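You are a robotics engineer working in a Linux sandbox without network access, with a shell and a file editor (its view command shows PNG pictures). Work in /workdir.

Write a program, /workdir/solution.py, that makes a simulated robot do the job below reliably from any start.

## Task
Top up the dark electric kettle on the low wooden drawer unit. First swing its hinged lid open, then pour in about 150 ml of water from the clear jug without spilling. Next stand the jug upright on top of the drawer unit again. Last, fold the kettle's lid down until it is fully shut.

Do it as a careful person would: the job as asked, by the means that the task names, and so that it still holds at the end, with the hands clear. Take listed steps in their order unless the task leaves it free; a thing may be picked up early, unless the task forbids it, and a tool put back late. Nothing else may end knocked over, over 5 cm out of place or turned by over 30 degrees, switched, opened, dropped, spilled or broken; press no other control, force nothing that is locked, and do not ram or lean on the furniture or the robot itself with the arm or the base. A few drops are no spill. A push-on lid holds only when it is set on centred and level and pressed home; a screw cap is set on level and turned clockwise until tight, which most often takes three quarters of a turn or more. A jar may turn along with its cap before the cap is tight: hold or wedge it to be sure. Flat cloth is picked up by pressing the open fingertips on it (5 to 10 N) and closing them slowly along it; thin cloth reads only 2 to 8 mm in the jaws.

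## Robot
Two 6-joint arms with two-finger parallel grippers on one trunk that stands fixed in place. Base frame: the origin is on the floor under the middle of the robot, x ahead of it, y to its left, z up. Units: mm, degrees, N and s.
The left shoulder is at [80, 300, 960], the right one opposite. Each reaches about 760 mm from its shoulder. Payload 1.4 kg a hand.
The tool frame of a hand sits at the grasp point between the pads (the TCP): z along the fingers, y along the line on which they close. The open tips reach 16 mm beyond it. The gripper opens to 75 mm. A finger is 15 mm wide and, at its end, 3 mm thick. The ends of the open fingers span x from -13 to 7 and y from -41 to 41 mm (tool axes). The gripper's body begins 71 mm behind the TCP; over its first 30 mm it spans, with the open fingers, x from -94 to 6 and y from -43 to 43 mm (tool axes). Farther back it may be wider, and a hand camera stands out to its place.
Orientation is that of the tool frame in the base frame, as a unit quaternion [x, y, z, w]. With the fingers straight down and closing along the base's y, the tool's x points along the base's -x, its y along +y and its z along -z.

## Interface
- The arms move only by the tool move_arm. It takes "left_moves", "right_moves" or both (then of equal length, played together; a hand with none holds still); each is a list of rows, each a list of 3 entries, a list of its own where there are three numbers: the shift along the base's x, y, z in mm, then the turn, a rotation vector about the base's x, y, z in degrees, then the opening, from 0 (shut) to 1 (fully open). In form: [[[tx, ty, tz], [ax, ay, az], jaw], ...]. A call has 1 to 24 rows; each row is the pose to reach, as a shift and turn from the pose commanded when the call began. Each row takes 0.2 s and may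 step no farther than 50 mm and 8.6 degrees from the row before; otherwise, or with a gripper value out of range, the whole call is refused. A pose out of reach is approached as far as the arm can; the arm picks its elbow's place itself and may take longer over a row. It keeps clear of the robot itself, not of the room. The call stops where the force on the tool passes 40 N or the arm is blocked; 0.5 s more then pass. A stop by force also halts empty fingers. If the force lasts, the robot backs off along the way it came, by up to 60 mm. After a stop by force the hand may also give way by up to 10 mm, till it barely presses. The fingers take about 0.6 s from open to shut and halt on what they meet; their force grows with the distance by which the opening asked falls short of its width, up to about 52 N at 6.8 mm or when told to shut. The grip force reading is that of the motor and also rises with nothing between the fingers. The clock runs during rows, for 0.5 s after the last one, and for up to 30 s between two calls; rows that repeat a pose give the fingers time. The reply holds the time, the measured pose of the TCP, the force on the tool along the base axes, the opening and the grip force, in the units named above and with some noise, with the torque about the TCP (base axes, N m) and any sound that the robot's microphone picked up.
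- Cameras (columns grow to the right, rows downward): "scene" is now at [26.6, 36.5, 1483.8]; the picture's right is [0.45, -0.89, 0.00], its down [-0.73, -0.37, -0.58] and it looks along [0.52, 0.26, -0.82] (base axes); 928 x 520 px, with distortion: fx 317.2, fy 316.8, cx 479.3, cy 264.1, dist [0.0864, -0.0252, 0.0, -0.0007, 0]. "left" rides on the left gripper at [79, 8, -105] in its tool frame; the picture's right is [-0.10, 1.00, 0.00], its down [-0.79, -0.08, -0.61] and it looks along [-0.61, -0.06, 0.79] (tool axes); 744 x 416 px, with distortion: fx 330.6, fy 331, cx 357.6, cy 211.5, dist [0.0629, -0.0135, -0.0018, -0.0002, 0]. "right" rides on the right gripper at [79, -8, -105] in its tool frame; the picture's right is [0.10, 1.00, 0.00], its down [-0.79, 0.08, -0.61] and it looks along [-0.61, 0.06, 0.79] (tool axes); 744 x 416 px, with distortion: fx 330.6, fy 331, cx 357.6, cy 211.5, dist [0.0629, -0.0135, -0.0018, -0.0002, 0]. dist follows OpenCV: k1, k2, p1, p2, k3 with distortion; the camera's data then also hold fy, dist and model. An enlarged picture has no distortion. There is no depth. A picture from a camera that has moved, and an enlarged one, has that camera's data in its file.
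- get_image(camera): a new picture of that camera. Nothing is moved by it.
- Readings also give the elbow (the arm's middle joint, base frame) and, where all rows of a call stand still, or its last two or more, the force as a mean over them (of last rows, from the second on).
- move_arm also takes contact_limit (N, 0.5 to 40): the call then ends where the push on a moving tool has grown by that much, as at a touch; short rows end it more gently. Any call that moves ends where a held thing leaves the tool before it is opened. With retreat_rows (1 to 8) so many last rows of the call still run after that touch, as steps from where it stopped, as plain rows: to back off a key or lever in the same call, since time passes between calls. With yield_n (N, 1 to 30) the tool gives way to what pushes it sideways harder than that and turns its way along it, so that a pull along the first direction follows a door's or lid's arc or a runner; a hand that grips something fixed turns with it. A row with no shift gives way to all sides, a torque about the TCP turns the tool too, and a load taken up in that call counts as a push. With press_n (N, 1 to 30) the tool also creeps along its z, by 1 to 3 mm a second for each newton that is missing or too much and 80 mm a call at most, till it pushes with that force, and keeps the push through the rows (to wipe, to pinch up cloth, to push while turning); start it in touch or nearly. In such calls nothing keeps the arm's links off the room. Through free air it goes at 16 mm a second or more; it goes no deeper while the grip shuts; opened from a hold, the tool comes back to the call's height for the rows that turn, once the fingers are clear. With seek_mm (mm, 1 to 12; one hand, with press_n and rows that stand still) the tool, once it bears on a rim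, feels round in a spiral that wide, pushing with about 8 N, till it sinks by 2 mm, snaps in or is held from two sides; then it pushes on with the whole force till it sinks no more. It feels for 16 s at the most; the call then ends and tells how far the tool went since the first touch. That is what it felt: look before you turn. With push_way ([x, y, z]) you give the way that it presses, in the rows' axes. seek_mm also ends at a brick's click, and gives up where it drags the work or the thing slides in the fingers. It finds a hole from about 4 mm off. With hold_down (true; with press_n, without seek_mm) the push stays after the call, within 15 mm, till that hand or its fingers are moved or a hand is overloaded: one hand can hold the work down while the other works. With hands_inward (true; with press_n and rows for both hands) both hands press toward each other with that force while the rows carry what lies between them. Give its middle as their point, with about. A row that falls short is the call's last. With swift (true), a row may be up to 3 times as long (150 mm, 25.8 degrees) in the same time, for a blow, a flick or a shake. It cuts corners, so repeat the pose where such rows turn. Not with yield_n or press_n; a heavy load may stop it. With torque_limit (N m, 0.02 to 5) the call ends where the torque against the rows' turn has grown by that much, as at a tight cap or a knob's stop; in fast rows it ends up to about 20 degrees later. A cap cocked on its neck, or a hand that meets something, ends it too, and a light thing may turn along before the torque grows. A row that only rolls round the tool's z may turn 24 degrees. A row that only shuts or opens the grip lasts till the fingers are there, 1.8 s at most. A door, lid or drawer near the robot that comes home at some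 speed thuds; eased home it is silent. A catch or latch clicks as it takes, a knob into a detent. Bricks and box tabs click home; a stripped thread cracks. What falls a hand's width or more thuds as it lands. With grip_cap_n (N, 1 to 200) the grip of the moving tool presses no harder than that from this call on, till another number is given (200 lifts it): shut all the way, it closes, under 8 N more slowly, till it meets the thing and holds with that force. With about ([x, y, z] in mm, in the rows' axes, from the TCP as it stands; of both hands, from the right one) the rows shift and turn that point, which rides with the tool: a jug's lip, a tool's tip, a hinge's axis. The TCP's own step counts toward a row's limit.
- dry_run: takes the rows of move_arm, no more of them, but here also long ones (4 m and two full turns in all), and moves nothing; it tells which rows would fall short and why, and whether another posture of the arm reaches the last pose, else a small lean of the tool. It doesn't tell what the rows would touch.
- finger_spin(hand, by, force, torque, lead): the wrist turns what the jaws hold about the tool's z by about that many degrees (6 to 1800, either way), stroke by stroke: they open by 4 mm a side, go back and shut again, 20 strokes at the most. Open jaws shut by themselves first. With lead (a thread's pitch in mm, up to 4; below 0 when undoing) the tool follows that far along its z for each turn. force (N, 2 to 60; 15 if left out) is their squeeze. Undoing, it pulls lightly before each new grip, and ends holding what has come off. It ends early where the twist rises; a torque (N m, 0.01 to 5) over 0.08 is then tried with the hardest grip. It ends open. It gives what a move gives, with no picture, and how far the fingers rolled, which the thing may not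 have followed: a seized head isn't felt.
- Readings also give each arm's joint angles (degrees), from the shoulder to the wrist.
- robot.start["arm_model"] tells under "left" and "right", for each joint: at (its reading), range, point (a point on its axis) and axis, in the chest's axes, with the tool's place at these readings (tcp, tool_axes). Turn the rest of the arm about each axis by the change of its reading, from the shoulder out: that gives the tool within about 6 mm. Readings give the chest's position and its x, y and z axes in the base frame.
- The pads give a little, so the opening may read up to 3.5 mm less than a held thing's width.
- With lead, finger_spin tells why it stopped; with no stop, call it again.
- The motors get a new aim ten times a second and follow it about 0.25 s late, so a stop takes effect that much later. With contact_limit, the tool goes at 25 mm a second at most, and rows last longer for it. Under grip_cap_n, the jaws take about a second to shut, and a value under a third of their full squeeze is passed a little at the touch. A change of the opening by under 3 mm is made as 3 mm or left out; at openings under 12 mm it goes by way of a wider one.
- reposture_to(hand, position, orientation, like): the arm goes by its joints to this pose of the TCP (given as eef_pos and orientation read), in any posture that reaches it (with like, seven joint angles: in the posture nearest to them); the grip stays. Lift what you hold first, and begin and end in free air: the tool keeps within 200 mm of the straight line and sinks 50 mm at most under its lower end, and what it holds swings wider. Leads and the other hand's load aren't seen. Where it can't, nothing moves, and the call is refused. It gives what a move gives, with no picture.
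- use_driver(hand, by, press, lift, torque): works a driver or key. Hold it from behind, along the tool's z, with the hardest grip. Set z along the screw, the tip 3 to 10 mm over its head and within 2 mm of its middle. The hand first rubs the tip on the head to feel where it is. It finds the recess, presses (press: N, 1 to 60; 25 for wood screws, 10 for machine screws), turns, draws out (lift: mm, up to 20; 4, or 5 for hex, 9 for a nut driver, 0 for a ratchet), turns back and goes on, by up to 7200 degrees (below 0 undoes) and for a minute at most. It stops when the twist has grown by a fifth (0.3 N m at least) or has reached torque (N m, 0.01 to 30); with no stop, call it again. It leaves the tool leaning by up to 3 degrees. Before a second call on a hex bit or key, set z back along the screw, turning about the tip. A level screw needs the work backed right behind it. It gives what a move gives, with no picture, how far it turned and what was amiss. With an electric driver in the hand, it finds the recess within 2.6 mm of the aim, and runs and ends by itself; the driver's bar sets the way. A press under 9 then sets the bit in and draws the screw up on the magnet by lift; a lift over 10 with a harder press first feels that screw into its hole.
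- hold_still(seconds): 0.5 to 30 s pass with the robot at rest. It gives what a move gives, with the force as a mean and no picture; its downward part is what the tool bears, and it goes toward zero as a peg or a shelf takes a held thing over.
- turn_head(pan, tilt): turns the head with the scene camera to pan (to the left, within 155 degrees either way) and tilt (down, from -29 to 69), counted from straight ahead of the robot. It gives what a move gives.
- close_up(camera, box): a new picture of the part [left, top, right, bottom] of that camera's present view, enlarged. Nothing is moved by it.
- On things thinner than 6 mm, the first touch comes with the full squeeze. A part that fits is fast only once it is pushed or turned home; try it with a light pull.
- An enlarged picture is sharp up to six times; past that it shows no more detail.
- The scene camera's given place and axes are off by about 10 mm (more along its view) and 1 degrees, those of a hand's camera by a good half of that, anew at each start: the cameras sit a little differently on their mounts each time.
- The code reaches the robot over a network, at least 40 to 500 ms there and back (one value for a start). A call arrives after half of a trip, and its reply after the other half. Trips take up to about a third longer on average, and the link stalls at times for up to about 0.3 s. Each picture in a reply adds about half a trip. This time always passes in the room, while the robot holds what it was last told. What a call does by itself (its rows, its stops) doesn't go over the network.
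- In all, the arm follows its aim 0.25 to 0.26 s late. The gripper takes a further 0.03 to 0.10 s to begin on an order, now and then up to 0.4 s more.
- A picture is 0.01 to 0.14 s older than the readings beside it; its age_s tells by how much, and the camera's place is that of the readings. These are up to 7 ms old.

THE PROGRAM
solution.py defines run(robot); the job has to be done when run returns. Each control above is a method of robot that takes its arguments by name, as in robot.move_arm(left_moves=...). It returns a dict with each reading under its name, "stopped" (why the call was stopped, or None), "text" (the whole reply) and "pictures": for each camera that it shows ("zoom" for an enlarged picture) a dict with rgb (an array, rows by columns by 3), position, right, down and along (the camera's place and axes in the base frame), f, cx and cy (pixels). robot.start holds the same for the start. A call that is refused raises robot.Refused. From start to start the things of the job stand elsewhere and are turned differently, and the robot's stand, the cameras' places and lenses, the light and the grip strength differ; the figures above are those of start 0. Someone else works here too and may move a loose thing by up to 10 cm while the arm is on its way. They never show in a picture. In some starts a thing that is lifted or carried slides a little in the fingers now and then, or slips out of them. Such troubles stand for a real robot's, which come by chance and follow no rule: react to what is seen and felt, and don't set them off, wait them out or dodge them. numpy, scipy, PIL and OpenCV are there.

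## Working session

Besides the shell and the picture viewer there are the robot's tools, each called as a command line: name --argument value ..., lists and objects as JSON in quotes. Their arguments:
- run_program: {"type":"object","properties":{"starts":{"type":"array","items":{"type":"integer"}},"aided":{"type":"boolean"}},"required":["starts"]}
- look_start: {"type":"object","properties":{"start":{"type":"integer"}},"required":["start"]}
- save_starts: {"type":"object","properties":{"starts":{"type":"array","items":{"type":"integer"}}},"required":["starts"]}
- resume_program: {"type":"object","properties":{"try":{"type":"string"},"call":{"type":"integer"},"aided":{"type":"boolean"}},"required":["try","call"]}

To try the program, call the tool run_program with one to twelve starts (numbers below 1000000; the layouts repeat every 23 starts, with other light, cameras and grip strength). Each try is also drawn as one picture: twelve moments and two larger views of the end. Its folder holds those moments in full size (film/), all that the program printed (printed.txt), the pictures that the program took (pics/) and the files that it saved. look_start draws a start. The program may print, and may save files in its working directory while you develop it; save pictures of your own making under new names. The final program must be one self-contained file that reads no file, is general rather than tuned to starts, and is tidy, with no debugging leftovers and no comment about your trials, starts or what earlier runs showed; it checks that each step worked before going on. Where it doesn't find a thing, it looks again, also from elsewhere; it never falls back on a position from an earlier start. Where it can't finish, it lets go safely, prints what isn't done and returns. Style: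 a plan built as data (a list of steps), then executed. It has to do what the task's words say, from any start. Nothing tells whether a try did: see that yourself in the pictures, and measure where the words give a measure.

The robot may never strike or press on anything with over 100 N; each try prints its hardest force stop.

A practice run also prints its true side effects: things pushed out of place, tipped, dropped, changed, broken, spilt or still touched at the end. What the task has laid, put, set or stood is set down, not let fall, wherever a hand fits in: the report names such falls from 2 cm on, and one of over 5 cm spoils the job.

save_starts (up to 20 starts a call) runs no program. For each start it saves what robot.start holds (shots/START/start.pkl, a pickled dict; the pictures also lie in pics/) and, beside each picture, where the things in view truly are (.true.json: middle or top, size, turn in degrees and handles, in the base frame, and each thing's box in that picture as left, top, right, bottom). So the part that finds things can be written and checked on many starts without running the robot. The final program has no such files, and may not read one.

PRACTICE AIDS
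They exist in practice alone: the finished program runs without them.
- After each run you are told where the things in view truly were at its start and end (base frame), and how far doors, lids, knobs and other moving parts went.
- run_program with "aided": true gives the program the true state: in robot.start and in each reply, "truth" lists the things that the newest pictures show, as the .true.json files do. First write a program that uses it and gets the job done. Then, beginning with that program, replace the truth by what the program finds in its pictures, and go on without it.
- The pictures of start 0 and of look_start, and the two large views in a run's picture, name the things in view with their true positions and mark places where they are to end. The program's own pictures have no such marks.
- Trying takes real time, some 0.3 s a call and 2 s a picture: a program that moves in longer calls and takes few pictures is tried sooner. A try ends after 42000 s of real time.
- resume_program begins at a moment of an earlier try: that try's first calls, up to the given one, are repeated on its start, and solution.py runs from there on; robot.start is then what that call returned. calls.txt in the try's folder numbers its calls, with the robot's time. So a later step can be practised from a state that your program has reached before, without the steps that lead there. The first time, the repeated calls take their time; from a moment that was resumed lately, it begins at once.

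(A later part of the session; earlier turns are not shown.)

run_program --starts '[112,113,114,115,116,117,118,119,120,121,122,123]'

```text
start 112: the program ran to its end; ended at 285 s after 141 calls; force stops 0; side effects: none; picture: runs/039_start112/film.png
truly, at the start (base frame, mm): kettle lid middle [603.0, -17.0, 830.0], turned to -0.0 degrees (shut 0.0, open 85.0); water jug middle [490.0, 105.0, 660.0], turned -129.0 degrees; electric kettle middle [621.0, -32.0, 719.0], turned -40.0 degrees; tissue pack middle [661.0, 187.0, 761.0], turned -137.0 degrees; tissue pack middle [661.0, 187.0, 726.0], turned -133.0 degrees; tissue pack middle [661.0, 187.0, 691.0], turned -137.0 degrees; tissue pack middle [661.0, 187.0, 656.0], turned -133.0 degrees; clear tub middle [668.0, 202.0, 670.0], turned -135.0 degrees; cup lid middle [771.0, -403.0, 894.0], turned -135.0 degrees; takeaway cup middle [771.0, -403.0, 805.0], turned -135.0 degrees; pedestal key middle [621.0, -234.0, 538.0], turned -135.0 degrees; pedestal lock middle [636.0, -222.0, 538.0], turned to 90.0 degrees (shut 0.0, open 90.0); small card box middle [827.0, -304.0, 767.0], turned -105.0 degrees; kettle base middle [605.0, -18.0, 611.0], turned -40.0 degrees
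truly, at the end (base frame, mm): kettle lid middle [605.0, -17.0, 830.0], turned to -0.0 degrees (shut 0.0, open 85.0); water jug middle [515.0, 84.0, 660.0], turned -124.0 degrees; electric kettle middle [621.0, -32.0, 719.0], turned -41.0 degrees; tissue pack middle [661.0, 187.0, 761.0], turned -137.0 degrees; tissue pack middle [661.0, 187.0, 726.0], turned -133.0 degrees; tissue pack middle [661.0, 187.0, 691.0], turned -137.0 degrees; tissue pack middle [661.0, 187.0, 656.0], turned -133.0 degrees; clear tub middle [668.0, 202.0, 670.0], turned -135.0 degrees; cup lid middle [771.0, -403.0, 894.0], turned -135.0 degrees; takeaway cup middle [771.0, -403.0, 805.0], turned -135.0 degrees
truly, parts that move: kettle lid turns from 0 (shut) to 85 (open) degrees: -0 at the start, -0 to 85 on the way, -0 at the end; pedestal lock turns from 0 (shut) to 90 (open) degrees: 90 at the start, 90 to 90 on the way, 90 at the end; pedestal top drawer slides from 0 (shut) to 330 (open) mm: 0 at the start, 0 to 0 on the way, 0 at the end; desk lamp power button slides from 0 (shut) to 2 (open) mm: -0 at the start, -0 to -0 on the way, -0 at the end; desk lamp head turns from 0 (shut) to 60 (open) degrees: 48 at the start, 48 to 48 on the way, 48 at the end; pedestal middle drawer slides from 0 (shut) to 330 (open) mm: 0 at the start, 0 to 0 on the way, 0 at the end
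Done: about 155 ml poured, the jug stands, the lid is shut.

start 113: the program ran to its end; ended at 303 s after 154 calls; force stops 0; side effects: none; picture: runs/039_start113/film.png
truly, at the start (base frame, mm): kettle lid middle [533.0, -17.0, 830.0], turned to -0.0 degrees (shut 0.0, open 85.0); water jug middle [378.0, 65.0, 660.0], turned 47.0 degrees; electric kettle middle [551.0, -32.0, 719.0], turned -40.0 degrees; pedestal top top [607.0, 49.0, 600.0], turned -45.0 degrees; tissue pack middle [590.0, 187.0, 761.0], turned -137.0 degrees; tissue pack middle [590.0, 187.0, 726.0], turned -133.0 degrees; tissue pack middle [590.0, 187.0, 691.0], turned -137.0 degrees; tissue pack middle [590.0, 187.0, 656.0], turned -133.0 degrees; cup lid middle [700.0, -403.0, 894.0], turned -135.0 degrees; clear tub middle [598.0, 202.0, 670.0], turned -135.0 degrees; takeaway cup middle [700.0, -403.0, 805.0], turned -135.0 degrees; tissue pack middle [590.0, 187.0, 621.0], turned -137.0 degrees; small card box middle [757.0, -304.0, 767.0], turned -105.0 degrees; pedestal key middle [550.0, -234.0, 538.0], turned -135.0 degrees; kettle switch middle [617.0, -88.0, 639.0], turned to 0.0 degrees (shut 0.0, open 14.0); pedestal lock middle [565.0, -222.0, 538.0], turned to 90.0 degrees (shut 0.0, open 90.0)
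truly, at the end (base frame, mm): kettle lid middle [534.0, -17.0, 830.0], turned to -0.0 degrees (shut 0.0, open 85.0); water jug middle [427.0, 72.0, 660.0], turned -21.0 degrees; electric kettle middle [551.0, -32.0, 719.0], turned -39.0 degrees; pedestal top top [607.0, 49.0, 600.0], turned -45.0 degrees; tissue pack middle [590.0, 187.0, 761.0], turned -137.0 degrees; tissue pack middle [590.0, 187.0, 726.0], turned -133.0 degrees; tissue pack middle [590.0, 187.0, 691.0], turned -137.0 degrees; cup lid middle [700.0, -403.0, 894.0], turned -135.0 degrees; tissue pack middle [590.0, 187.0, 656.0], turned -133.0 degrees; clear tub middle [598.0, 202.0, 670.0], turned -135.0 degrees; takeaway cup middle [700.0, -403.0, 805.0], turned -135.0 degrees; tissue pack middle [590.0, 187.0, 621.0], turned -137.0 degrees; small card box middle [757.0, -304.0, 767.0], turned -105.0 degrees
truly, parts that move: kettle lid turns from 0 (shut) to 85 (open) degrees: -0 at the start, -0 to 85 on the way, -0 at the end; kettle switch turns from 0 (shut) to 14 (open) degrees: 0 at the start, 0 to 0 on the way, 0 at the end; pedestal lock turns from 0 (shut) to 90 (open) degrees: 90 at the start, 90 to 90 on the way, 90 at the end; pedestal top drawer slides from 0 (shut) to 330 (open) mm: 0 at the start, 0 to 0 on the way, 0 at the end; desk lamp head turns from 0 (shut) to 60 (open) degrees: 48 at the start, 48 to 48 on the way, 48 at the end; desk lamp power button slides from 0 (shut) to 2 (open) mm: -0 at the start, -0 to -0 on the way, -0 at the end; pedestal middle drawer slides from 0 (shut) to 330 (open) mm: 0 at the start, 0 to 0 on the way, 0 at the end
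Setback: move_arm stopped in row 8 (left hand): the held thing left the tool; the commanded pose is now the measured one.
Done: about 145 ml poured, the jug stands, the lid is shut.

start 114: the program ran to its end; ended at 226 s after 129 calls; force stops 0; side effects: none; picture: runs/039_start114/film.png
truly, at the start (base frame, mm): kettle lid middle [533.0, -17.0, 830.0], turned to -0.0 degrees (shut 0.0, open 85.0); water jug middle [414.0, 96.0, 660.0], turned -134.0 degrees; electric kettle middle [551.0, -32.0, 719.0], turned -40.0 degrees; pedestal top top [607.0, 49.0, 600.0], turned -45.0 degrees; tissue pack middle [590.0, 187.0, 761.0], turned -137.0 degrees; tissue pack middle [590.0, 187.0, 726.0], turned -133.0 degrees; tissue pack middle [590.0, 187.0, 691.0], turned -137.0 degrees; cup lid middle [700.0, -403.0, 894.0], turned -135.0 degrees; tissue pack middle [590.0, 187.0, 656.0], turned -133.0 degrees; clear tub middle [598.0, 202.0, 670.0], turned -135.0 degrees; takeaway cup middle [700.0, -403.0, 805.0], turned -135.0 degrees; tissue pack middle [590.0, 187.0, 621.0], turned -137.0 degrees; small card box middle [757.0, -304.0, 767.0], turned -105.0 degrees; pedestal key middle [550.0, -234.0, 538.0], turned -135.0 degrees; kettle switch middle [617.0, -88.0, 639.0], turned to 0.0 degrees (shut 0.0, open 14.0); pedestal lock middle [565.0, -222.0, 538.0], turned to 90.0 degrees (shut 0.0, open 90.0)
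truly, at the end (base frame, mm): kettle lid middle [531.0, -17.0, 830.0], turned to -0.0 degrees (shut 0.0, open 85.0); water jug middle [438.0, 79.0, 660.0], turned -130.0 degrees; electric kettle middle [550.0, -32.0, 720.0], turned -40.0 degrees; tissue pack middle [590.0, 187.0, 761.0], turned -137.0 degrees; tissue pack middle [590.0, 187.0, 726.0], turned -133.0 degrees; cup lid middle [700.0, -403.0, 894.0], turned -135.0 degrees; tissue pack middle [590.0, 187.0, 691.0], turned -137.0 degrees; takeaway cup middle [700.0, -403.0, 805.0], turned -135.0 degrees; tissue pack middle [590.0, 187.0, 656.0], turned -133.0 degrees; clear tub middle [598.0, 202.0, 670.0], turned -135.0 degrees; tissue pack middle [590.0, 187.0, 621.0], turned -137.0 degrees; small card box middle [757.0, -304.0, 767.0], turned -105.0 degrees
truly, parts that move: kettle lid turns from 0 (shut) to 85 (open) degrees: -0 at the start, -0 to 85 on the way, -0 at the end; kettle switch turns from 0 (shut) to 14 (open) degrees: 0 at the start, 0 to 0 on the way, 0 at the end; pedestal lock turns from 0 (shut) to 90 (open) degrees: 90 at the start, 90 to 90 on the way, 90 at the end; pedestal top drawer slides from 0 (shut) to 330 (open) mm: 0 at the start, 0 to 0 on the way, 0 at the end; desk lamp head turns from 0 (shut) to 60 (open) degrees: 48 at the start, 48 to 48 on the way, 48 at the end; desk lamp power button slides from 0 (shut) to 2 (open) mm: -0 at the start, -0 to -0 on the way, -0 at the end; pedestal middle drawer slides from 0 (shut) to 330 (open) mm: 0 at the start, 0 to 0 on the way, 0 at the end
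Done: about 149 ml poured, the jug stands, the lid is shut.

start 115: the program ran to its end; ended at 239 s after 134 calls; force stops 0; side effects: none; picture: runs/039_start115/film.png
truly, at the start (base frame, mm): kettle lid middle [533.0, -17.0, 830.0], turned to -0.0 degrees (shut 0.0, open 85.0); water jug middle [382.0, 80.0, 660.0], turned 54.0 degrees; electric kettle middle [551.0, -32.0, 719.0], turned -40.0 degrees; pedestal top top [607.0, 49.0, 600.0], turned -45.0 degrees; tissue pack middle [590.0, 187.0, 761.0], turned -137.0 degrees; tissue pack middle [590.0, 187.0, 726.0], turned -133.0 degrees; tissue pack middle [590.0, 187.0, 691.0], turned -137.0 degrees; tissue pack middle [590.0, 187.0, 656.0], turned -133.0 degrees; cup lid middle [700.0, -403.0, 894.0], turned -135.0 degrees; clear tub middle [598.0, 202.0, 670.0], turned -135.0 degrees; takeaway cup middle [700.0, -403.0, 805.0], turned -135.0 degrees; tissue pack middle [590.0, 187.0, 621.0], turned -137.0 degrees; small card box middle [757.0, -304.0, 767.0], turned -105.0 degrees; pedestal key middle [550.0, -234.0, 538.0], turned -135.0 degrees; pedestal lock middle [565.0, -222.0, 538.0], turned to 90.0 degrees (shut 0.0, open 90.0); kettle switch middle [617.0, -88.0, 639.0], turned to 0.0 degrees (shut 0.0, open 14.0)
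truly, at the end (base frame, mm): kettle lid middle [534.0, -17.0, 830.0], turned to -0.0 degrees (shut 0.0, open 85.0); water jug middle [406.0, 69.0, 660.0], turned 53.0 degrees; electric kettle middle [551.0, -31.0, 719.0], turned -39.0 degrees; pedestal top top [607.0, 49.0, 600.0], turned -45.0 degrees; tissue pack middle [590.0, 187.0, 761.0], turned -137.0 degrees; tissue pack middle [590.0, 187.0, 726.0], turned -133.0 degrees; tissue pack middle [590.0, 187.0, 691.0], turned -137.0 degrees; cup lid middle [700.0, -403.0, 894.0], turned -135.0 degrees; tissue pack middle [590.0, 187.0, 656.0], turned -133.0 degrees; clear tub middle [598.0, 202.0, 670.0], turned -135.0 degrees; takeaway cup middle [700.0, -403.0, 805.0], turned -135.0 degrees; tissue pack middle [590.0, 187.0, 621.0], turned -137.0 degrees; small card box middle [757.0, -304.0, 767.0], turned -105.0 degrees
truly, parts that move: kettle lid turns from 0 (shut) to 85 (open) degrees: -0 at the start, -0 to 85 on the way, -0 at the end; pedestal lock turns from 0 (shut) to 90 (open) degrees: 90 at the start, 90 to 90 on the way, 90 at the end; kettle switch turns from 0 (shut) to 14 (open) degrees: 0 at the start, 0 to 0 on the way, 0 at the end; pedestal top drawer slides from 0 (shut) to 330 (open) mm: 0 at the start, 0 to 0 on the way, 0 at the end; desk lamp head turns from 0 (shut) to 60 (open) degrees: 48 at the start, 48 to 48 on the way, 48 at the end; desk lamp power button slides from 0 (shut) to 2 (open) mm: -0 at the start, -0 to -0 on the way, -0 at the end; pedestal middle drawer slides from 0 (shut) to 330 (open) mm: 0 at the start, 0 to 0 on the way, 0 at the end
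Done: about 156 ml poured, the jug stands, the lid is shut.

start 116: the program ran to its end; ended at 312 s after 183 calls; force stops 0; side effects: none; picture: runs/039_start116/film.png
truly, at the start (base frame, mm): kettle lid middle [603.0, -17.0, 830.0], turned to -0.0 degrees (shut 0.0, open 85.0); water jug middle [459.0, 77.0, 660.0], turned -139.0 degrees; electric kettle middle [621.0, -32.0, 719.0], turned -40.0 degrees; pedestal top top [678.0, 49.0, 600.0], turned -45.0 degrees; tissue pack middle [661.0, 187.0, 761.0], turned -137.0 degrees; tissue pack middle [661.0, 187.0, 726.0], turned -133.0 degrees; tissue pack middle [661.0, 187.0, 691.0], turned -137.0 degrees; tissue pack middle [661.0, 187.0, 656.0], turned -133.0 degrees; clear tub middle [668.0, 202.0, 670.0], turned -135.0 degrees; cup lid middle [771.0, -403.0, 894.0], turned -135.0 degrees; takeaway cup middle [771.0, -403.0, 805.0], turned -135.0 degrees; pedestal key middle [621.0, -234.0, 538.0], turned -135.0 degrees; pedestal lock middle [636.0, -222.0, 538.0], turned to 90.0 degrees (shut 0.0, open 90.0); kettle switch middle [688.0, -88.0, 639.0], turned to 0.0 degrees (shut 0.0, open 14.0); small card box middle [827.0, -304.0, 767.0], turned -105.0 degrees; kettle base middle [605.0, -18.0, 611.0], turned -40.0 degrees
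truly, at the end (base frame, mm): kettle lid middle [603.0, -17.0, 830.0], turned to -0.0 degrees (shut 0.0, open 85.0); water jug middle [490.0, 75.0, 660.0], turned -125.0 degrees; electric kettle middle [621.0, -32.0, 719.0], turned -41.0 degrees; tissue pack middle [661.0, 187.0, 761.0], turned -137.0 degrees; tissue pack middle [661.0, 187.0, 726.0], turned -133.0 degrees; tissue pack middle [661.0, 187.0, 691.0], turned -137.0 degrees; tissue pack middle [661.0, 187.0, 656.0], turned -133.0 degrees; cup lid middle [771.0, -403.0, 894.0], turned -135.0 degrees; clear tub middle [668.0, 202.0, 670.0], turned -135.0 degrees
truly, parts that move: kettle lid turns from 0 (shut) to 85 (open) degrees: -0 at the start, -0 to 83.3 on the way, -0 at the end; pedestal lock turns from 0 (shut) to 90 (open) degrees: 90 at the start, 90 to 90 on the way, 90 at the end; kettle switch turns from 0 (shut) to 14 (open) degrees: 0 at the start, 0 to 0 on the way, 0 at the end; pedestal top drawer slides from 0 (shut) to 330 (open) mm: 0 at the start, 0 to 0 on the way, 0 at the end; desk lamp power button slides from 0 (shut) to 2 (open) mm: -0 at the start, -0 to -0 on the way, -0 at the end; desk lamp head turns from 0 (shut) to 60 (open) degrees: 48 at the start, 48 to 48 on the way, 48 at the end; pedestal middle drawer slides from 0 (shut) to 330 (open) mm: 0 at the start, 0 to 0 on the way, 0 at the end
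Done: about 152 ml poured, the jug stands, the lid is shut.

start 117: the program ran to its end; ended at 216 s after 131 calls; force stops 0; side effects: none; picture: runs/039_start117/film.png
truly, at the start (base frame, mm): kettle lid middle [533.0, -17.0, 830.0], turned to -0.0 degrees (shut 0.0, open 85.0); water jug middle [401.0, 107.0, 660.0], turned 44.0 degrees; electric kettle middle [551.0, -32.0, 719.0], turned -40.0 degrees; pedestal top top [607.0, 49.0, 600.0], turned -45.0 degrees; tissue pack middle [590.0, 187.0, 761.0], turned -137.0 degrees; tissue pack middle [590.0, 187.0, 726.0], turned -133.0 degrees; tissue pack middle [590.0, 187.0, 691.0], turned -137.0 degrees; tissue pack middle [590.0, 187.0, 656.0], turned -133.0 degrees; clear tub middle [598.0, 202.0, 670.0], turned -135.0 degrees; cup lid middle [700.0, -403.0, 894.0], turned -135.0 degrees; takeaway cup middle [700.0, -403.0, 805.0], turned -135.0 degrees; tissue pack middle [590.0, 187.0, 621.0], turned -137.0 degrees; small card box middle [757.0, -304.0, 767.0], turned -105.0 degrees; pedestal key middle [550.0, -234.0, 538.0], turned -135.0 degrees; kettle switch middle [617.0, -88.0, 639.0], turned to 0.0 degrees (shut 0.0, open 14.0); pedestal lock middle [565.0, -222.0, 538.0], turned to 90.0 degrees (shut 0.0, open 90.0)
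truly, at the end (base frame, mm): kettle lid middle [534.0, -18.0, 830.0], turned to -0.0 degrees (shut 0.0, open 85.0); water jug middle [429.0, 91.0, 660.0], turned 50.0 degrees; electric kettle middle [551.0, -32.0, 719.0], turned -40.0 degrees; tissue pack middle [590.0, 187.0, 761.0], turned -137.0 degrees; tissue pack middle [590.0, 187.0, 726.0], turned -133.0 degrees; tissue pack middle [590.0, 187.0, 691.0], turned -137.0 degrees; cup lid middle [700.0, -403.0, 894.0], turned -135.0 degrees; tissue pack middle [590.0, 187.0, 656.0], turned -133.0 degrees; clear tub middle [598.0, 202.0, 670.0], turned -135.0 degrees; takeaway cup middle [700.0, -403.0, 805.0], turned -135.0 degrees; tissue pack middle [590.0, 187.0, 621.0], turned -137.0 degrees; small card box middle [757.0, -304.0, 767.0], turned -105.0 degrees
truly, parts that move: kettle lid turns from 0 (shut) to 85 (open) degrees: -0 at the start, -0 to 83.4 on the way, -0 at the end; kettle switch turns from 0 (shut) to 14 (open) degrees: 0 at the start, 0 to 0 on the way, 0 at the end; pedestal lock turns from 0 (shut) to 90 (open) degrees: 90 at the start, 90 to 90 on the way, 90 at the end; pedestal top drawer slides from 0 (shut) to 330 (open) mm: 0 at the start, 0 to 0 on the way, 0 at the end; desk lamp head turns from 0 (shut) to 60 (open) degrees: 48 at the start, 48 to 48 on the way, 48 at the end; desk lamp power button slides from 0 (shut) to 2 (open) mm: -0 at the start, -0 to -0 on the way, -0 at the end; pedestal middle drawer slides from 0 (shut) to 330 (open) mm: 0 at the start, 0 to 0 on the way, 0 at the end
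Done: about 158 ml poured, the jug stands, the lid is shut.

start 118: the program ran to its end; ended at 234 s after 132 calls; force stops 0; side effects: none; picture: runs/039_start118/film.png
truly, at the start (base frame, mm): kettle lid middle [533.0, -17.0, 830.0], turned to -0.0 degrees (shut 0.0, open 85.0); water jug middle [367.0, 57.0, 660.0], turned -127.0 degrees; electric kettle middle [551.0, -32.0, 719.0], turned -40.0 degrees; pedestal top top [607.0, 49.0, 600.0], turned -45.0 degrees; tissue pack middle [590.0, 187.0, 761.0], turned -137.0 degrees; tissue pack middle [590.0, 187.0, 726.0], turned -133.0 degrees; tissue pack middle [590.0, 187.0, 691.0], turned -137.0 degrees; tissue pack middle [590.0, 187.0, 656.0], turned -133.0 degrees; cup lid middle [700.0, -403.0, 894.0], turned -135.0 degrees; clear tub middle [598.0, 202.0, 670.0], turned -135.0 degrees; takeaway cup middle [700.0, -403.0, 805.0], turned -135.0 degrees; tissue pack middle [590.0, 187.0, 621.0], turned -137.0 degrees; small card box middle [757.0, -304.0, 767.0], turned -105.0 degrees; pedestal key middle [550.0, -234.0, 538.0], turned -135.0 degrees; pedestal lock middle [565.0, -222.0, 538.0], turned to 90.0 degrees (shut 0.0, open 90.0); kettle switch middle [617.0, -88.0, 639.0], turned to 0.0 degrees (shut 0.0, open 14.0)
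truly, at the end (base frame, mm): kettle lid middle [534.0, -16.0, 830.0], turned to -0.0 degrees (shut 0.0, open 85.0); water jug middle [386.0, 48.0, 660.0], turned -127.0 degrees; electric kettle middle [550.0, -32.0, 719.0], turned -42.0 degrees; tissue pack middle [590.0, 187.0, 761.0], turned -137.0 degrees; tissue pack middle [590.0, 187.0, 726.0], turned -133.0 degrees; tissue pack middle [590.0, 187.0, 691.0], turned -137.0 degrees; cup lid middle [700.0, -403.0, 894.0], turned -135.0 degrees; tissue pack middle [590.0, 187.0, 656.0], turned -133.0 degrees; clear tub middle [598.0, 202.0, 670.0], turned -135.0 degrees; takeaway cup middle [700.0, -403.0, 805.0], turned -135.0 degrees; tissue pack middle [590.0, 187.0, 621.0], turned -137.0 degrees; small card box middle [757.0, -304.0, 767.0], turned -105.0 degrees
truly, parts that move: kettle lid turns from 0 (shut) to 85 (open) degrees: -0 at the start, -0 to 85 on the way, -0 at the end; pedestal lock turns from 0 (shut) to 90 (open) degrees: 90 at the start, 90 to 90 on the way, 90 at the end; kettle switch turns from 0 (shut) to 14 (open) degrees: 0 at the start, 0 to 0 on the way, 0 at the end; pedestal top drawer slides from 0 (shut) to 330 (open) mm: 0 at the start, 0 to 0 on the way, 0 at the end; desk lamp head turns from 0 (shut) to 60 (open) degrees: 48 at the start, 48 to 48 on the way, 48 at the end; desk lamp power button slides from 0 (shut) to 2 (open) mm: -0 at the start, -0 to -0 on the way, -0 at the end; pedestal middle drawer slides from 0 (shut) to 330 (open) mm: 0 at the start, 0 to 0 on the way, 0 at the end
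Done: about 151 ml poured, the jug stands, the lid is shut.

start 119: the program ran to its end; ended at 223 s after 133 calls; force stops 0; side effects: none; picture: runs/039_start119/film.png
truly, at the start (base frame, mm): kettle lid middle [533.0, -17.0, 830.0], turned to -0.0 degrees (shut 0.0, open 85.0); water jug middle [403.0, 97.0, 660.0], turned 57.0 degrees; electric kettle middle [551.0, -32.0, 719.0], turned -40.0 degrees; pedestal top top [607.0, 49.0, 600.0], turned -45.0 degrees; tissue pack middle [590.0, 187.0, 761.0], turned -137.0 degrees; tissue pack middle [590.0, 187.0, 726.0], turned -133.0 degrees; tissue pack middle [590.0, 187.0, 691.0], turned -137.0 degrees; cup lid middle [700.0, -403.0, 894.0], turned -135.0 degrees; tissue pack middle [590.0, 187.0, 656.0], turned -133.0 degrees; clear tub middle [598.0, 202.0, 670.0], turned -135.0 degrees; takeaway cup middle [700.0, -403.0, 805.0], turned -135.0 degrees; small card box middle [757.0, -304.0, 767.0], turned -105.0 degrees; pedestal key middle [550.0, -234.0, 538.0], turned -135.0 degrees; pedestal lock middle [565.0, -222.0, 538.0], turned to 90.0 degrees (shut 0.0, open 90.0); kettle base middle [534.0, -18.0, 611.0], turned -40.0 degrees
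truly, at the end (base frame, mm): kettle lid middle [533.0, -16.0, 830.0], turned to -0.0 degrees (shut 0.0, open 85.0); water jug middle [427.0, 82.0, 660.0], turned 54.0 degrees; electric kettle middle [550.0, -32.0, 719.0], turned -41.0 degrees; pedestal top top [607.0, 49.0, 600.0], turned -45.0 degrees; tissue pack middle [590.0, 187.0, 761.0], turned -137.0 degrees; tissue pack middle [590.0, 187.0, 726.0], turned -133.0 degrees; cup lid middle [700.0, -403.0, 894.0], turned -135.0 degrees; tissue pack middle [590.0, 187.0, 691.0], turned -137.0 degrees; takeaway cup middle [700.0, -403.0, 805.0], turned -135.0 degrees; tissue pack middle [590.0, 187.0, 656.0], turned -133.0 degrees; clear tub middle [598.0, 202.0, 670.0], turned -135.0 degrees; tissue pack middle [590.0, 187.0, 621.0], turned -137.0 degrees; small card box middle [757.0, -304.0, 767.0], turned -105.0 degrees; pedestal key middle [550.0, -234.0, 538.0], turned -135.0 degrees
truly, parts that move: kettle lid turns from 0 (shut) to 85 (open) degrees: -0 at the start, -0 to 85 on the way, -0 at the end; pedestal lock turns from 0 (shut) to 90 (open) degrees: 90 at the start, 90 to 90 on the way, 90 at the end; pedestal top drawer slides from 0 (shut) to 330 (open) mm: 0 at the start, 0 to 0 on the way, 0 at the end; desk lamp head turns from 0 (shut) to 60 (open) degrees: 48 at the start, 48 to 48 on the way, 48 at the end; desk lamp power button slides from 0 (shut) to 2 (open) mm: -0 at the start, -0 to -0 on the way, -0 at the end; pedestal middle drawer slides from 0 (shut) to 330 (open) mm: 0 at the start, 0 to 0 on the way, 0 at the end
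Done: about 153 ml poured, the jug stands, the lid is shut.

start 120: the program ran to its end; ended at 237 s after 131 calls; force stops 0; side effects: none; picture: runs/039_start120/film.png
truly, at the start (base frame, mm): kettle lid middle [533.0, -17.0, 830.0], turned to -0.0 degrees (shut 0.0, open 85.0); water jug middle [425.0, 110.0, 660.0], turned -136.0 degrees; electric kettle middle [551.0, -32.0, 719.0], turned -40.0 degrees; tissue pack middle [590.0, 187.0, 761.0], turned -137.0 degrees; tissue pack middle [590.0, 187.0, 726.0], turned -133.0 degrees; tissue pack middle [590.0, 187.0, 691.0], turned -137.0 degrees; cup lid middle [700.0, -403.0, 894.0], turned -135.0 degrees; tissue pack middle [590.0, 187.0, 656.0], turned -133.0 degrees; clear tub middle [598.0, 202.0, 670.0], turned -135.0 degrees; takeaway cup middle [700.0, -403.0, 805.0], turned -135.0 degrees; tissue pack middle [590.0, 187.0, 621.0], turned -137.0 degrees; small card box middle [757.0, -304.0, 767.0], turned -105.0 degrees; pedestal key middle [550.0, -234.0, 538.0], turned -135.0 degrees; kettle switch middle [617.0, -88.0, 639.0], turned to 0.0 degrees (shut 0.0, open 14.0); pedestal lock middle [565.0, -222.0, 538.0], turned to 90.0 degrees (shut 0.0, open 90.0); kettle base middle [534.0, -18.0, 611.0], turned -40.0 degrees
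truly, at the end (base frame, mm): kettle lid middle [534.0, -16.0, 830.0], turned to -0.0 degrees (shut 0.0, open 85.0); water jug middle [437.0, 100.0, 660.0], turned -131.0 degrees; electric kettle middle [552.0, -30.0, 719.0], turned -36.0 degrees; tissue pack middle [593.0, 189.0, 761.0], turned -138.0 degrees; tissue pack middle [593.0, 189.0, 726.0], turned -134.0 degrees; tissue pack middle [593.0, 189.0, 691.0], turned -138.0 degrees; cup lid middle [700.0, -403.0, 894.0], turned -135.0 degrees; tissue pack middle [593.0, 189.0, 656.0], turned -134.0 degrees; takeaway cup middle [700.0, -403.0, 805.0], turned -135.0 degrees; clear tub middle [600.0, 203.0, 670.0], turned -136.0 degrees; tissue pack middle [593.0, 189.0, 621.0], turned -138.0 degrees; small card box middle [757.0, -304.0, 767.0], turned -105.0 degrees
truly, parts that move: kettle lid turns from 0 (shut) to 85 (open) degrees: -0 at the start, -0 to 85 on the way, -0 at the end; kettle switch turns from 0 (shut) to 14 (open) degrees: 0 at the start, 0 to 0 on the way, 0 at the end; pedestal lock turns from 0 (shut) to 90 (open) degrees: 90 at the start, 90 to 90 on the way, 90 at the end; pedestal top drawer slides from 0 (shut) to 330 (open) mm: 0 at the start, 0 to 0 on the way, 0 at the end; desk lamp head turns from 0 (shut) to 60 (open) degrees: 48 at the start, 48 to 48 on the way, 48 at the end; desk lamp power button slides from 0 (shut) to 2 (open) mm: -0 at the start, -0 to -0 on the way, -0 at the end; pedestal middle drawer slides from 0 (shut) to 330 (open) mm: 0 at the start, 0 to 0 on the way, 0 at the end
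Done: about 154 ml poured, the jug stands, the lid is shut.

start 121: the program ran to its end; ended at 270 s after 136 calls; force stops 0; side effects: none; picture: runs/039_start121/film.png
truly, at the start (base frame, mm): kettle lid middle [533.0, -17.0, 830.0], turned to -0.0 degrees (shut 0.0, open 85.0); water jug middle [382.0, 71.0, 660.0], turned -144.0 degrees; electric kettle middle [551.0, -32.0, 719.0], turned -40.0 degrees; pedestal top top [607.0, 49.0, 600.0], turned -45.0 degrees; tissue pack middle [590.0, 187.0, 761.0], turned -137.0 degrees; tissue pack middle [590.0, 187.0, 726.0], turned -133.0 degrees; tissue pack middle [590.0, 187.0, 691.0], turned -137.0 degrees; tissue pack middle [590.0, 187.0, 656.0], turned -133.0 degrees; clear tub middle [598.0, 202.0, 670.0], turned -135.0 degrees; takeaway cup middle [700.0, -403.0, 805.0], turned -135.0 degrees; tissue pack middle [590.0, 187.0, 621.0], turned -137.0 degrees; small card box middle [757.0, -304.0, 767.0], turned -105.0 degrees; pedestal key middle [550.0, -234.0, 538.0], turned -135.0 degrees; pedestal lock middle [565.0, -222.0, 538.0], turned to 90.0 degrees (shut 0.0, open 90.0); kettle base middle [534.0, -18.0, 611.0], turned -40.0 degrees
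truly, at the end (base frame, mm): kettle lid middle [533.0, -16.0, 830.0], turned to -0.0 degrees (shut 0.0, open 85.0); water jug middle [425.0, 64.0, 660.0], turned -116.0 degrees; electric kettle middle [550.0, -32.0, 719.0], turned -41.0 degrees; tissue pack middle [590.0, 187.0, 761.0], turned -137.0 degrees; tissue pack middle [590.0, 187.0, 726.0], turned -133.0 degrees; tissue pack middle [590.0, 187.0, 691.0], turned -137.0 degrees; cup lid middle [700.0, -403.0, 894.0], turned -135.0 degrees; tissue pack middle [590.0, 187.0, 656.0], turned -133.0 degrees; takeaway cup middle [700.0, -403.0, 805.0], turned -135.0 degrees; clear tub middle [598.0, 202.0, 670.0], turned -135.0 degrees; tissue pack middle [590.0, 187.0, 621.0], turned -137.0 degrees; small card box middle [757.0, -304.0, 767.0], turned -105.0 degrees
truly, parts that move: kettle lid turns from 0 (shut) to 85 (open) degrees: -0 at the start, -0 to 85 on the way, -0 at the end; pedestal lock turns from 0 (shut) to 90 (open) degrees: 90 at the start, 90 to 90 on the way, 90 at the end; pedestal top drawer slides from 0 (shut) to 330 (open) mm: 0 at the start, 0 to 0 on the way, 0 at the end; desk lamp head turns from 0 (shut) to 60 (open) degrees: 48 at the start, 48 to 48 on the way, 48 at the end; desk lamp power button slides from 0 (shut) to 2 (open) mm: -0 at the start, -0 to -0 on the way, -0 at the end; pedestal middle drawer slides from 0 (shut) to 330 (open) mm: 0 at the start, 0 to 0 on the way, 0 at the end
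Done: about 168 ml poured, the jug stands, the lid is shut.

start 122: the program ran to its end; ended at 166 s after 69 calls; force stops 0; side effects: none; picture: runs/039_start122/film.png
truly, at the start (base frame, mm): kettle lid middle [568.0, 19.0, 830.0], turned to -0.0 degrees (shut 0.0, open 85.0); water jug middle [431.0, 117.0, 660.0], turned 40.0 degrees; electric kettle middle [586.0, 4.0, 719.0], turned -40.0 degrees; tissue pack middle [626.0, 223.0, 761.0], turned -137.0 degrees; tissue pack middle [626.0, 223.0, 726.0], turned -133.0 degrees; tissue pack middle [626.0, 223.0, 691.0], turned -137.0 degrees; tissue pack middle [626.0, 223.0, 656.0], turned -133.0 degrees; clear tub middle [633.0, 237.0, 670.0], turned -135.0 degrees; cup lid middle [735.0, -368.0, 894.0], turned -135.0 degrees; takeaway cup middle [735.0, -368.0, 805.0], turned -135.0 degrees; pedestal key middle [586.0, -199.0, 538.0], turned -135.0 degrees; small card box middle [792.0, -269.0, 767.0], turned -105.0 degrees; pedestal lock middle [601.0, -187.0, 538.0], turned to 90.0 degrees (shut 0.0, open 90.0); kettle base middle [569.0, 18.0, 611.0], turned -40.0 degrees
truly, at the end (base frame, mm): kettle lid middle [568.0, 19.0, 830.0], turned to -0.0 degrees (shut 0.0, open 85.0); water jug middle [431.0, 117.0, 660.0], turned 40.0 degrees; electric kettle middle [586.0, 4.0, 719.0], turned -40.0 degrees; tissue pack middle [626.0, 223.0, 761.0], turned -137.0 degrees; tissue pack middle [626.0, 223.0, 726.0], turned -133.0 degrees; tissue pack middle [626.0, 223.0, 691.0], turned -137.0 degrees; cup lid middle [735.0, -368.0, 894.0], turned -135.0 degrees; takeaway cup middle [735.0, -368.0, 805.0], turned -135.0 degrees; tissue pack middle [626.0, 223.0,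 656.0], turned -133.0 degrees; clear tub middle [633.0, 237.0, 670.0], turned -135.0 degrees; tissue pack middle [626.0, 223.0, 621.0], turned -137.0 degrees
truly, parts that move: kettle lid turns from 0 (shut) to 85 (open) degrees: -0 at the start, -0 to -0 on the way, -0 at the end; pedestal lock turns from 0 (shut) to 90 (open) degrees: 90 at the start, 90 to 90 on the way, 90 at the end; kettle switch turns from 0 (shut) to 14 (open) degrees: 0 at the start, 0 to 0 on the way, 0 at the end; pedestal top drawer slides from 0 (shut) to 330 (open) mm: 0 at the start, 0 to 0 on the way, 0 at the end
Setback: the left camera does not show what the hand came for.
Setback: the left hand slipped off the spout.
Setback: the left camera does not show what the hand came for.
Setback: the left camera does not show what the hand came for.
Setback: the left camera does not show what the hand came for.
Setback: the left camera does not show what the hand came for.
Stopped, as the attempts are used up. Not done: open the lid; pour the water and stand the jug down; shut the lid.

start 123: the program ran to its end; ended at 223 s after 136 calls; force stops 0; side effects: none; picture: runs/039_start123/film.png
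truly, at the start (base frame, mm): kettle lid middle [533.0, -17.0, 830.0], turned to -0.0 degrees (shut 0.0, open 85.0); water jug middle [413.0, 112.0, 660.0], turned -139.0 degrees; electric kettle middle [551.0, -32.0, 719.0], turned -40.0 degrees; pedestal top top [607.0, 49.0, 600.0], turned -45.0 degrees; tissue pack middle [590.0, 187.0, 761.0], turned -137.0 degrees; tissue pack middle [590.0, 187.0, 726.0], turned -133.0 degrees; tissue pack middle [590.0, 187.0, 691.0], turned -137.0 degrees; tissue pack middle [590.0, 187.0, 656.0], turned -133.0 degrees; cup lid middle [700.0, -403.0, 894.0], turned -135.0 degrees; clear tub middle [598.0, 202.0, 670.0], turned -135.0 degrees; takeaway cup middle [700.0, -403.0, 805.0], turned -135.0 degrees; tissue pack middle [590.0, 187.0, 621.0], turned -137.0 degrees; small card box middle [757.0, -304.0, 767.0], turned -105.0 degrees; pedestal key middle [550.0, -234.0, 538.0], turned -135.0 degrees; kettle switch middle [617.0, -88.0, 639.0], turned to 0.0 degrees (shut 0.0, open 14.0); pedestal lock middle [565.0, -222.0, 538.0], turned to 90.0 degrees (shut 0.0, open 90.0)
truly, at the end (base frame, mm): kettle lid middle [534.0, -17.0, 830.0], turned to -0.0 degrees (shut 0.0, open 85.0); water jug middle [435.0, 90.0, 660.0], turned -134.0 degrees; electric kettle middle [551.0, -31.0, 719.0], turned -39.0 degrees; pedestal top top [607.0, 49.0, 600.0], turned -45.0 degrees; tissue pack middle [590.0, 187.0, 761.0], turned -137.0 degrees; tissue pack middle [590.0, 187.0, 726.0], turned -133.0 degrees; tissue pack middle [590.0, 187.0, 691.0], turned -137.0 degrees; cup lid middle [700.0, -403.0, 894.0], turned -135.0 degrees; tissue pack middle [590.0, 187.0, 656.0], turned -133.0 degrees; takeaway cup middle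 [700.0, -403.0, 805.0], turned -135.0 degrees; clear tub middle [598.0, 202.0, 670.0], turned -135.0 degrees; tissue pack middle [590.0, 187.0, 621.0], turned -137.0 degrees; small card box middle [757.0, -304.0, 767.0], turned -105.0 degrees
truly, parts that move: kettle lid turns from 0 (shut) to 85 (open) degrees: -0 at the start, -0 to 85 on the way, -0 at the end; kettle switch turns from 0 (shut) to 14 (open) degrees: 0 at the start, 0 to 0 on the way, 0 at the end; pedestal lock turns from 0 (shut) to 90 (open) degrees: 90 at the start, 90 to 90 on the way, 90 at the end; pedestal top drawer slides from 0 (shut) to 330 (open) mm: 0 at the start, 0 to 0 on the way, 0 at the end; desk lamp head turns from 0 (shut) to 60 (open) degrees: 48 at the start, 48 to 48 on the way, 48 at the end; desk lamp power button slides from 0 (shut) to 2 (open) mm: -0 at the start, -0 to -0 on the way, -0 at the end; pedestal middle drawer slides from 0 (shut) to 330 (open) mm: 0 at the start, 0 to 0 on the way, 0 at the end
Done: about 161 ml poured, the jug stands, the lid is shut.
```

```bash
cd /workdir; ls; wc -l main.py solution.py; cmp main.py solution.py; ls runs | tail -15; ls runs/039_start122 runs/039_start122/pics; cat runs/039_start122/printed.txt
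```

```text
base028.py
cand035.py
cand039.py
dbg.py
dev.py
dv.py
e1.py
e10.py
e11.py
e2.py
e3.py
e4.py
e5.py
e6.py
e7.py
e8.py
e9.py
f1.py
f2.py
f3.py
f4.py
fitf.py
fitk.py
fp.py
h1.py
h10.py
h11.py
h2.py
h3.py
h4.py
h5.py
h6.py
h7.py
h8.py
h9.py
k1.py
k2.py
k3.py
k4.py
k5.py
k6.py
k7.py
k8.py
k9.py
kin.py
lib0.py
lib1.py
lib2.py
log.txt
main.py
models.py
mont.py
n1.py
n2.py
n3.py
n4.py
n5.py
n6.py
n7.py
n8.py
n9.py
pics
q1.py
runs
shots
show.sh
sl.py
sm.py
solution.py
start0
t1.py
t2.py
t3.py
t4.py
t5.py
t6.py
t7.py
tab.py
v1.py
v2.py
v3.py
v4.py
v5.py
v6.py
v7.py
vis.py
w5.py
w6.py
w7.py
w8.py
x1.py
x2.py
 1046 main.py
 1046 solution.py
 2092 total
038_start70
038_start76
038_start89
039_start112
039_start113
039_start114
039_start115
039_start116
039_start117
039_start118
039_start119
039_start120
039_start121
039_start122
039_start123
runs/039_start122:
calls.txt
film
film.png
pics
printed.txt
solution.py

runs/039_start122/pics:
000_left.json
000_left.png
000_right.json
000_right.png
000_scene.json
000_scene.png
002_scene.json
002_scene.png
003_zoom.json
003_zoom.png
007_left.json
007_left.png
008_left.json
008_left.png
013_scene.json
013_scene.png
014_zoom.json
014_zoom.png
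017_left.json
017_left.png
019_left.json
019_left.png
022_right.json
022_right.png
023_right.json
023_right.png
026_right.json
026_right.png
050_scene.json
050_scene.png
051_zoom.json
051_zoom.png
055_left.json
055_left.png
059_scene.json
059_scene.png
060_zoom.json
060_zoom.png
064_left.json
064_left.png
068_scene.json
068_scene.png
069_zoom.json
069_zoom.png
073_left.json
073_left.png
077_scene.json
077_scene.png
078_zoom.json
078_zoom.png
082_left.json
082_left.png
086_scene.json
086_scene.png
087_zoom.json
087_zoom.png
Setback: the left camera does not show what the hand came for.
Setback: the left hand slipped off the spout.
Setback: the left camera does not show what the hand came for.
Setback: the left camera does not show what the hand came for.
Setback: the left camera does not show what the hand came for.
Setback: the left camera does not show what the hand came for.
Stopped, as the attempts are used up. Not done: open the lid; pour the water and stand the jug down; shut the lid.
```

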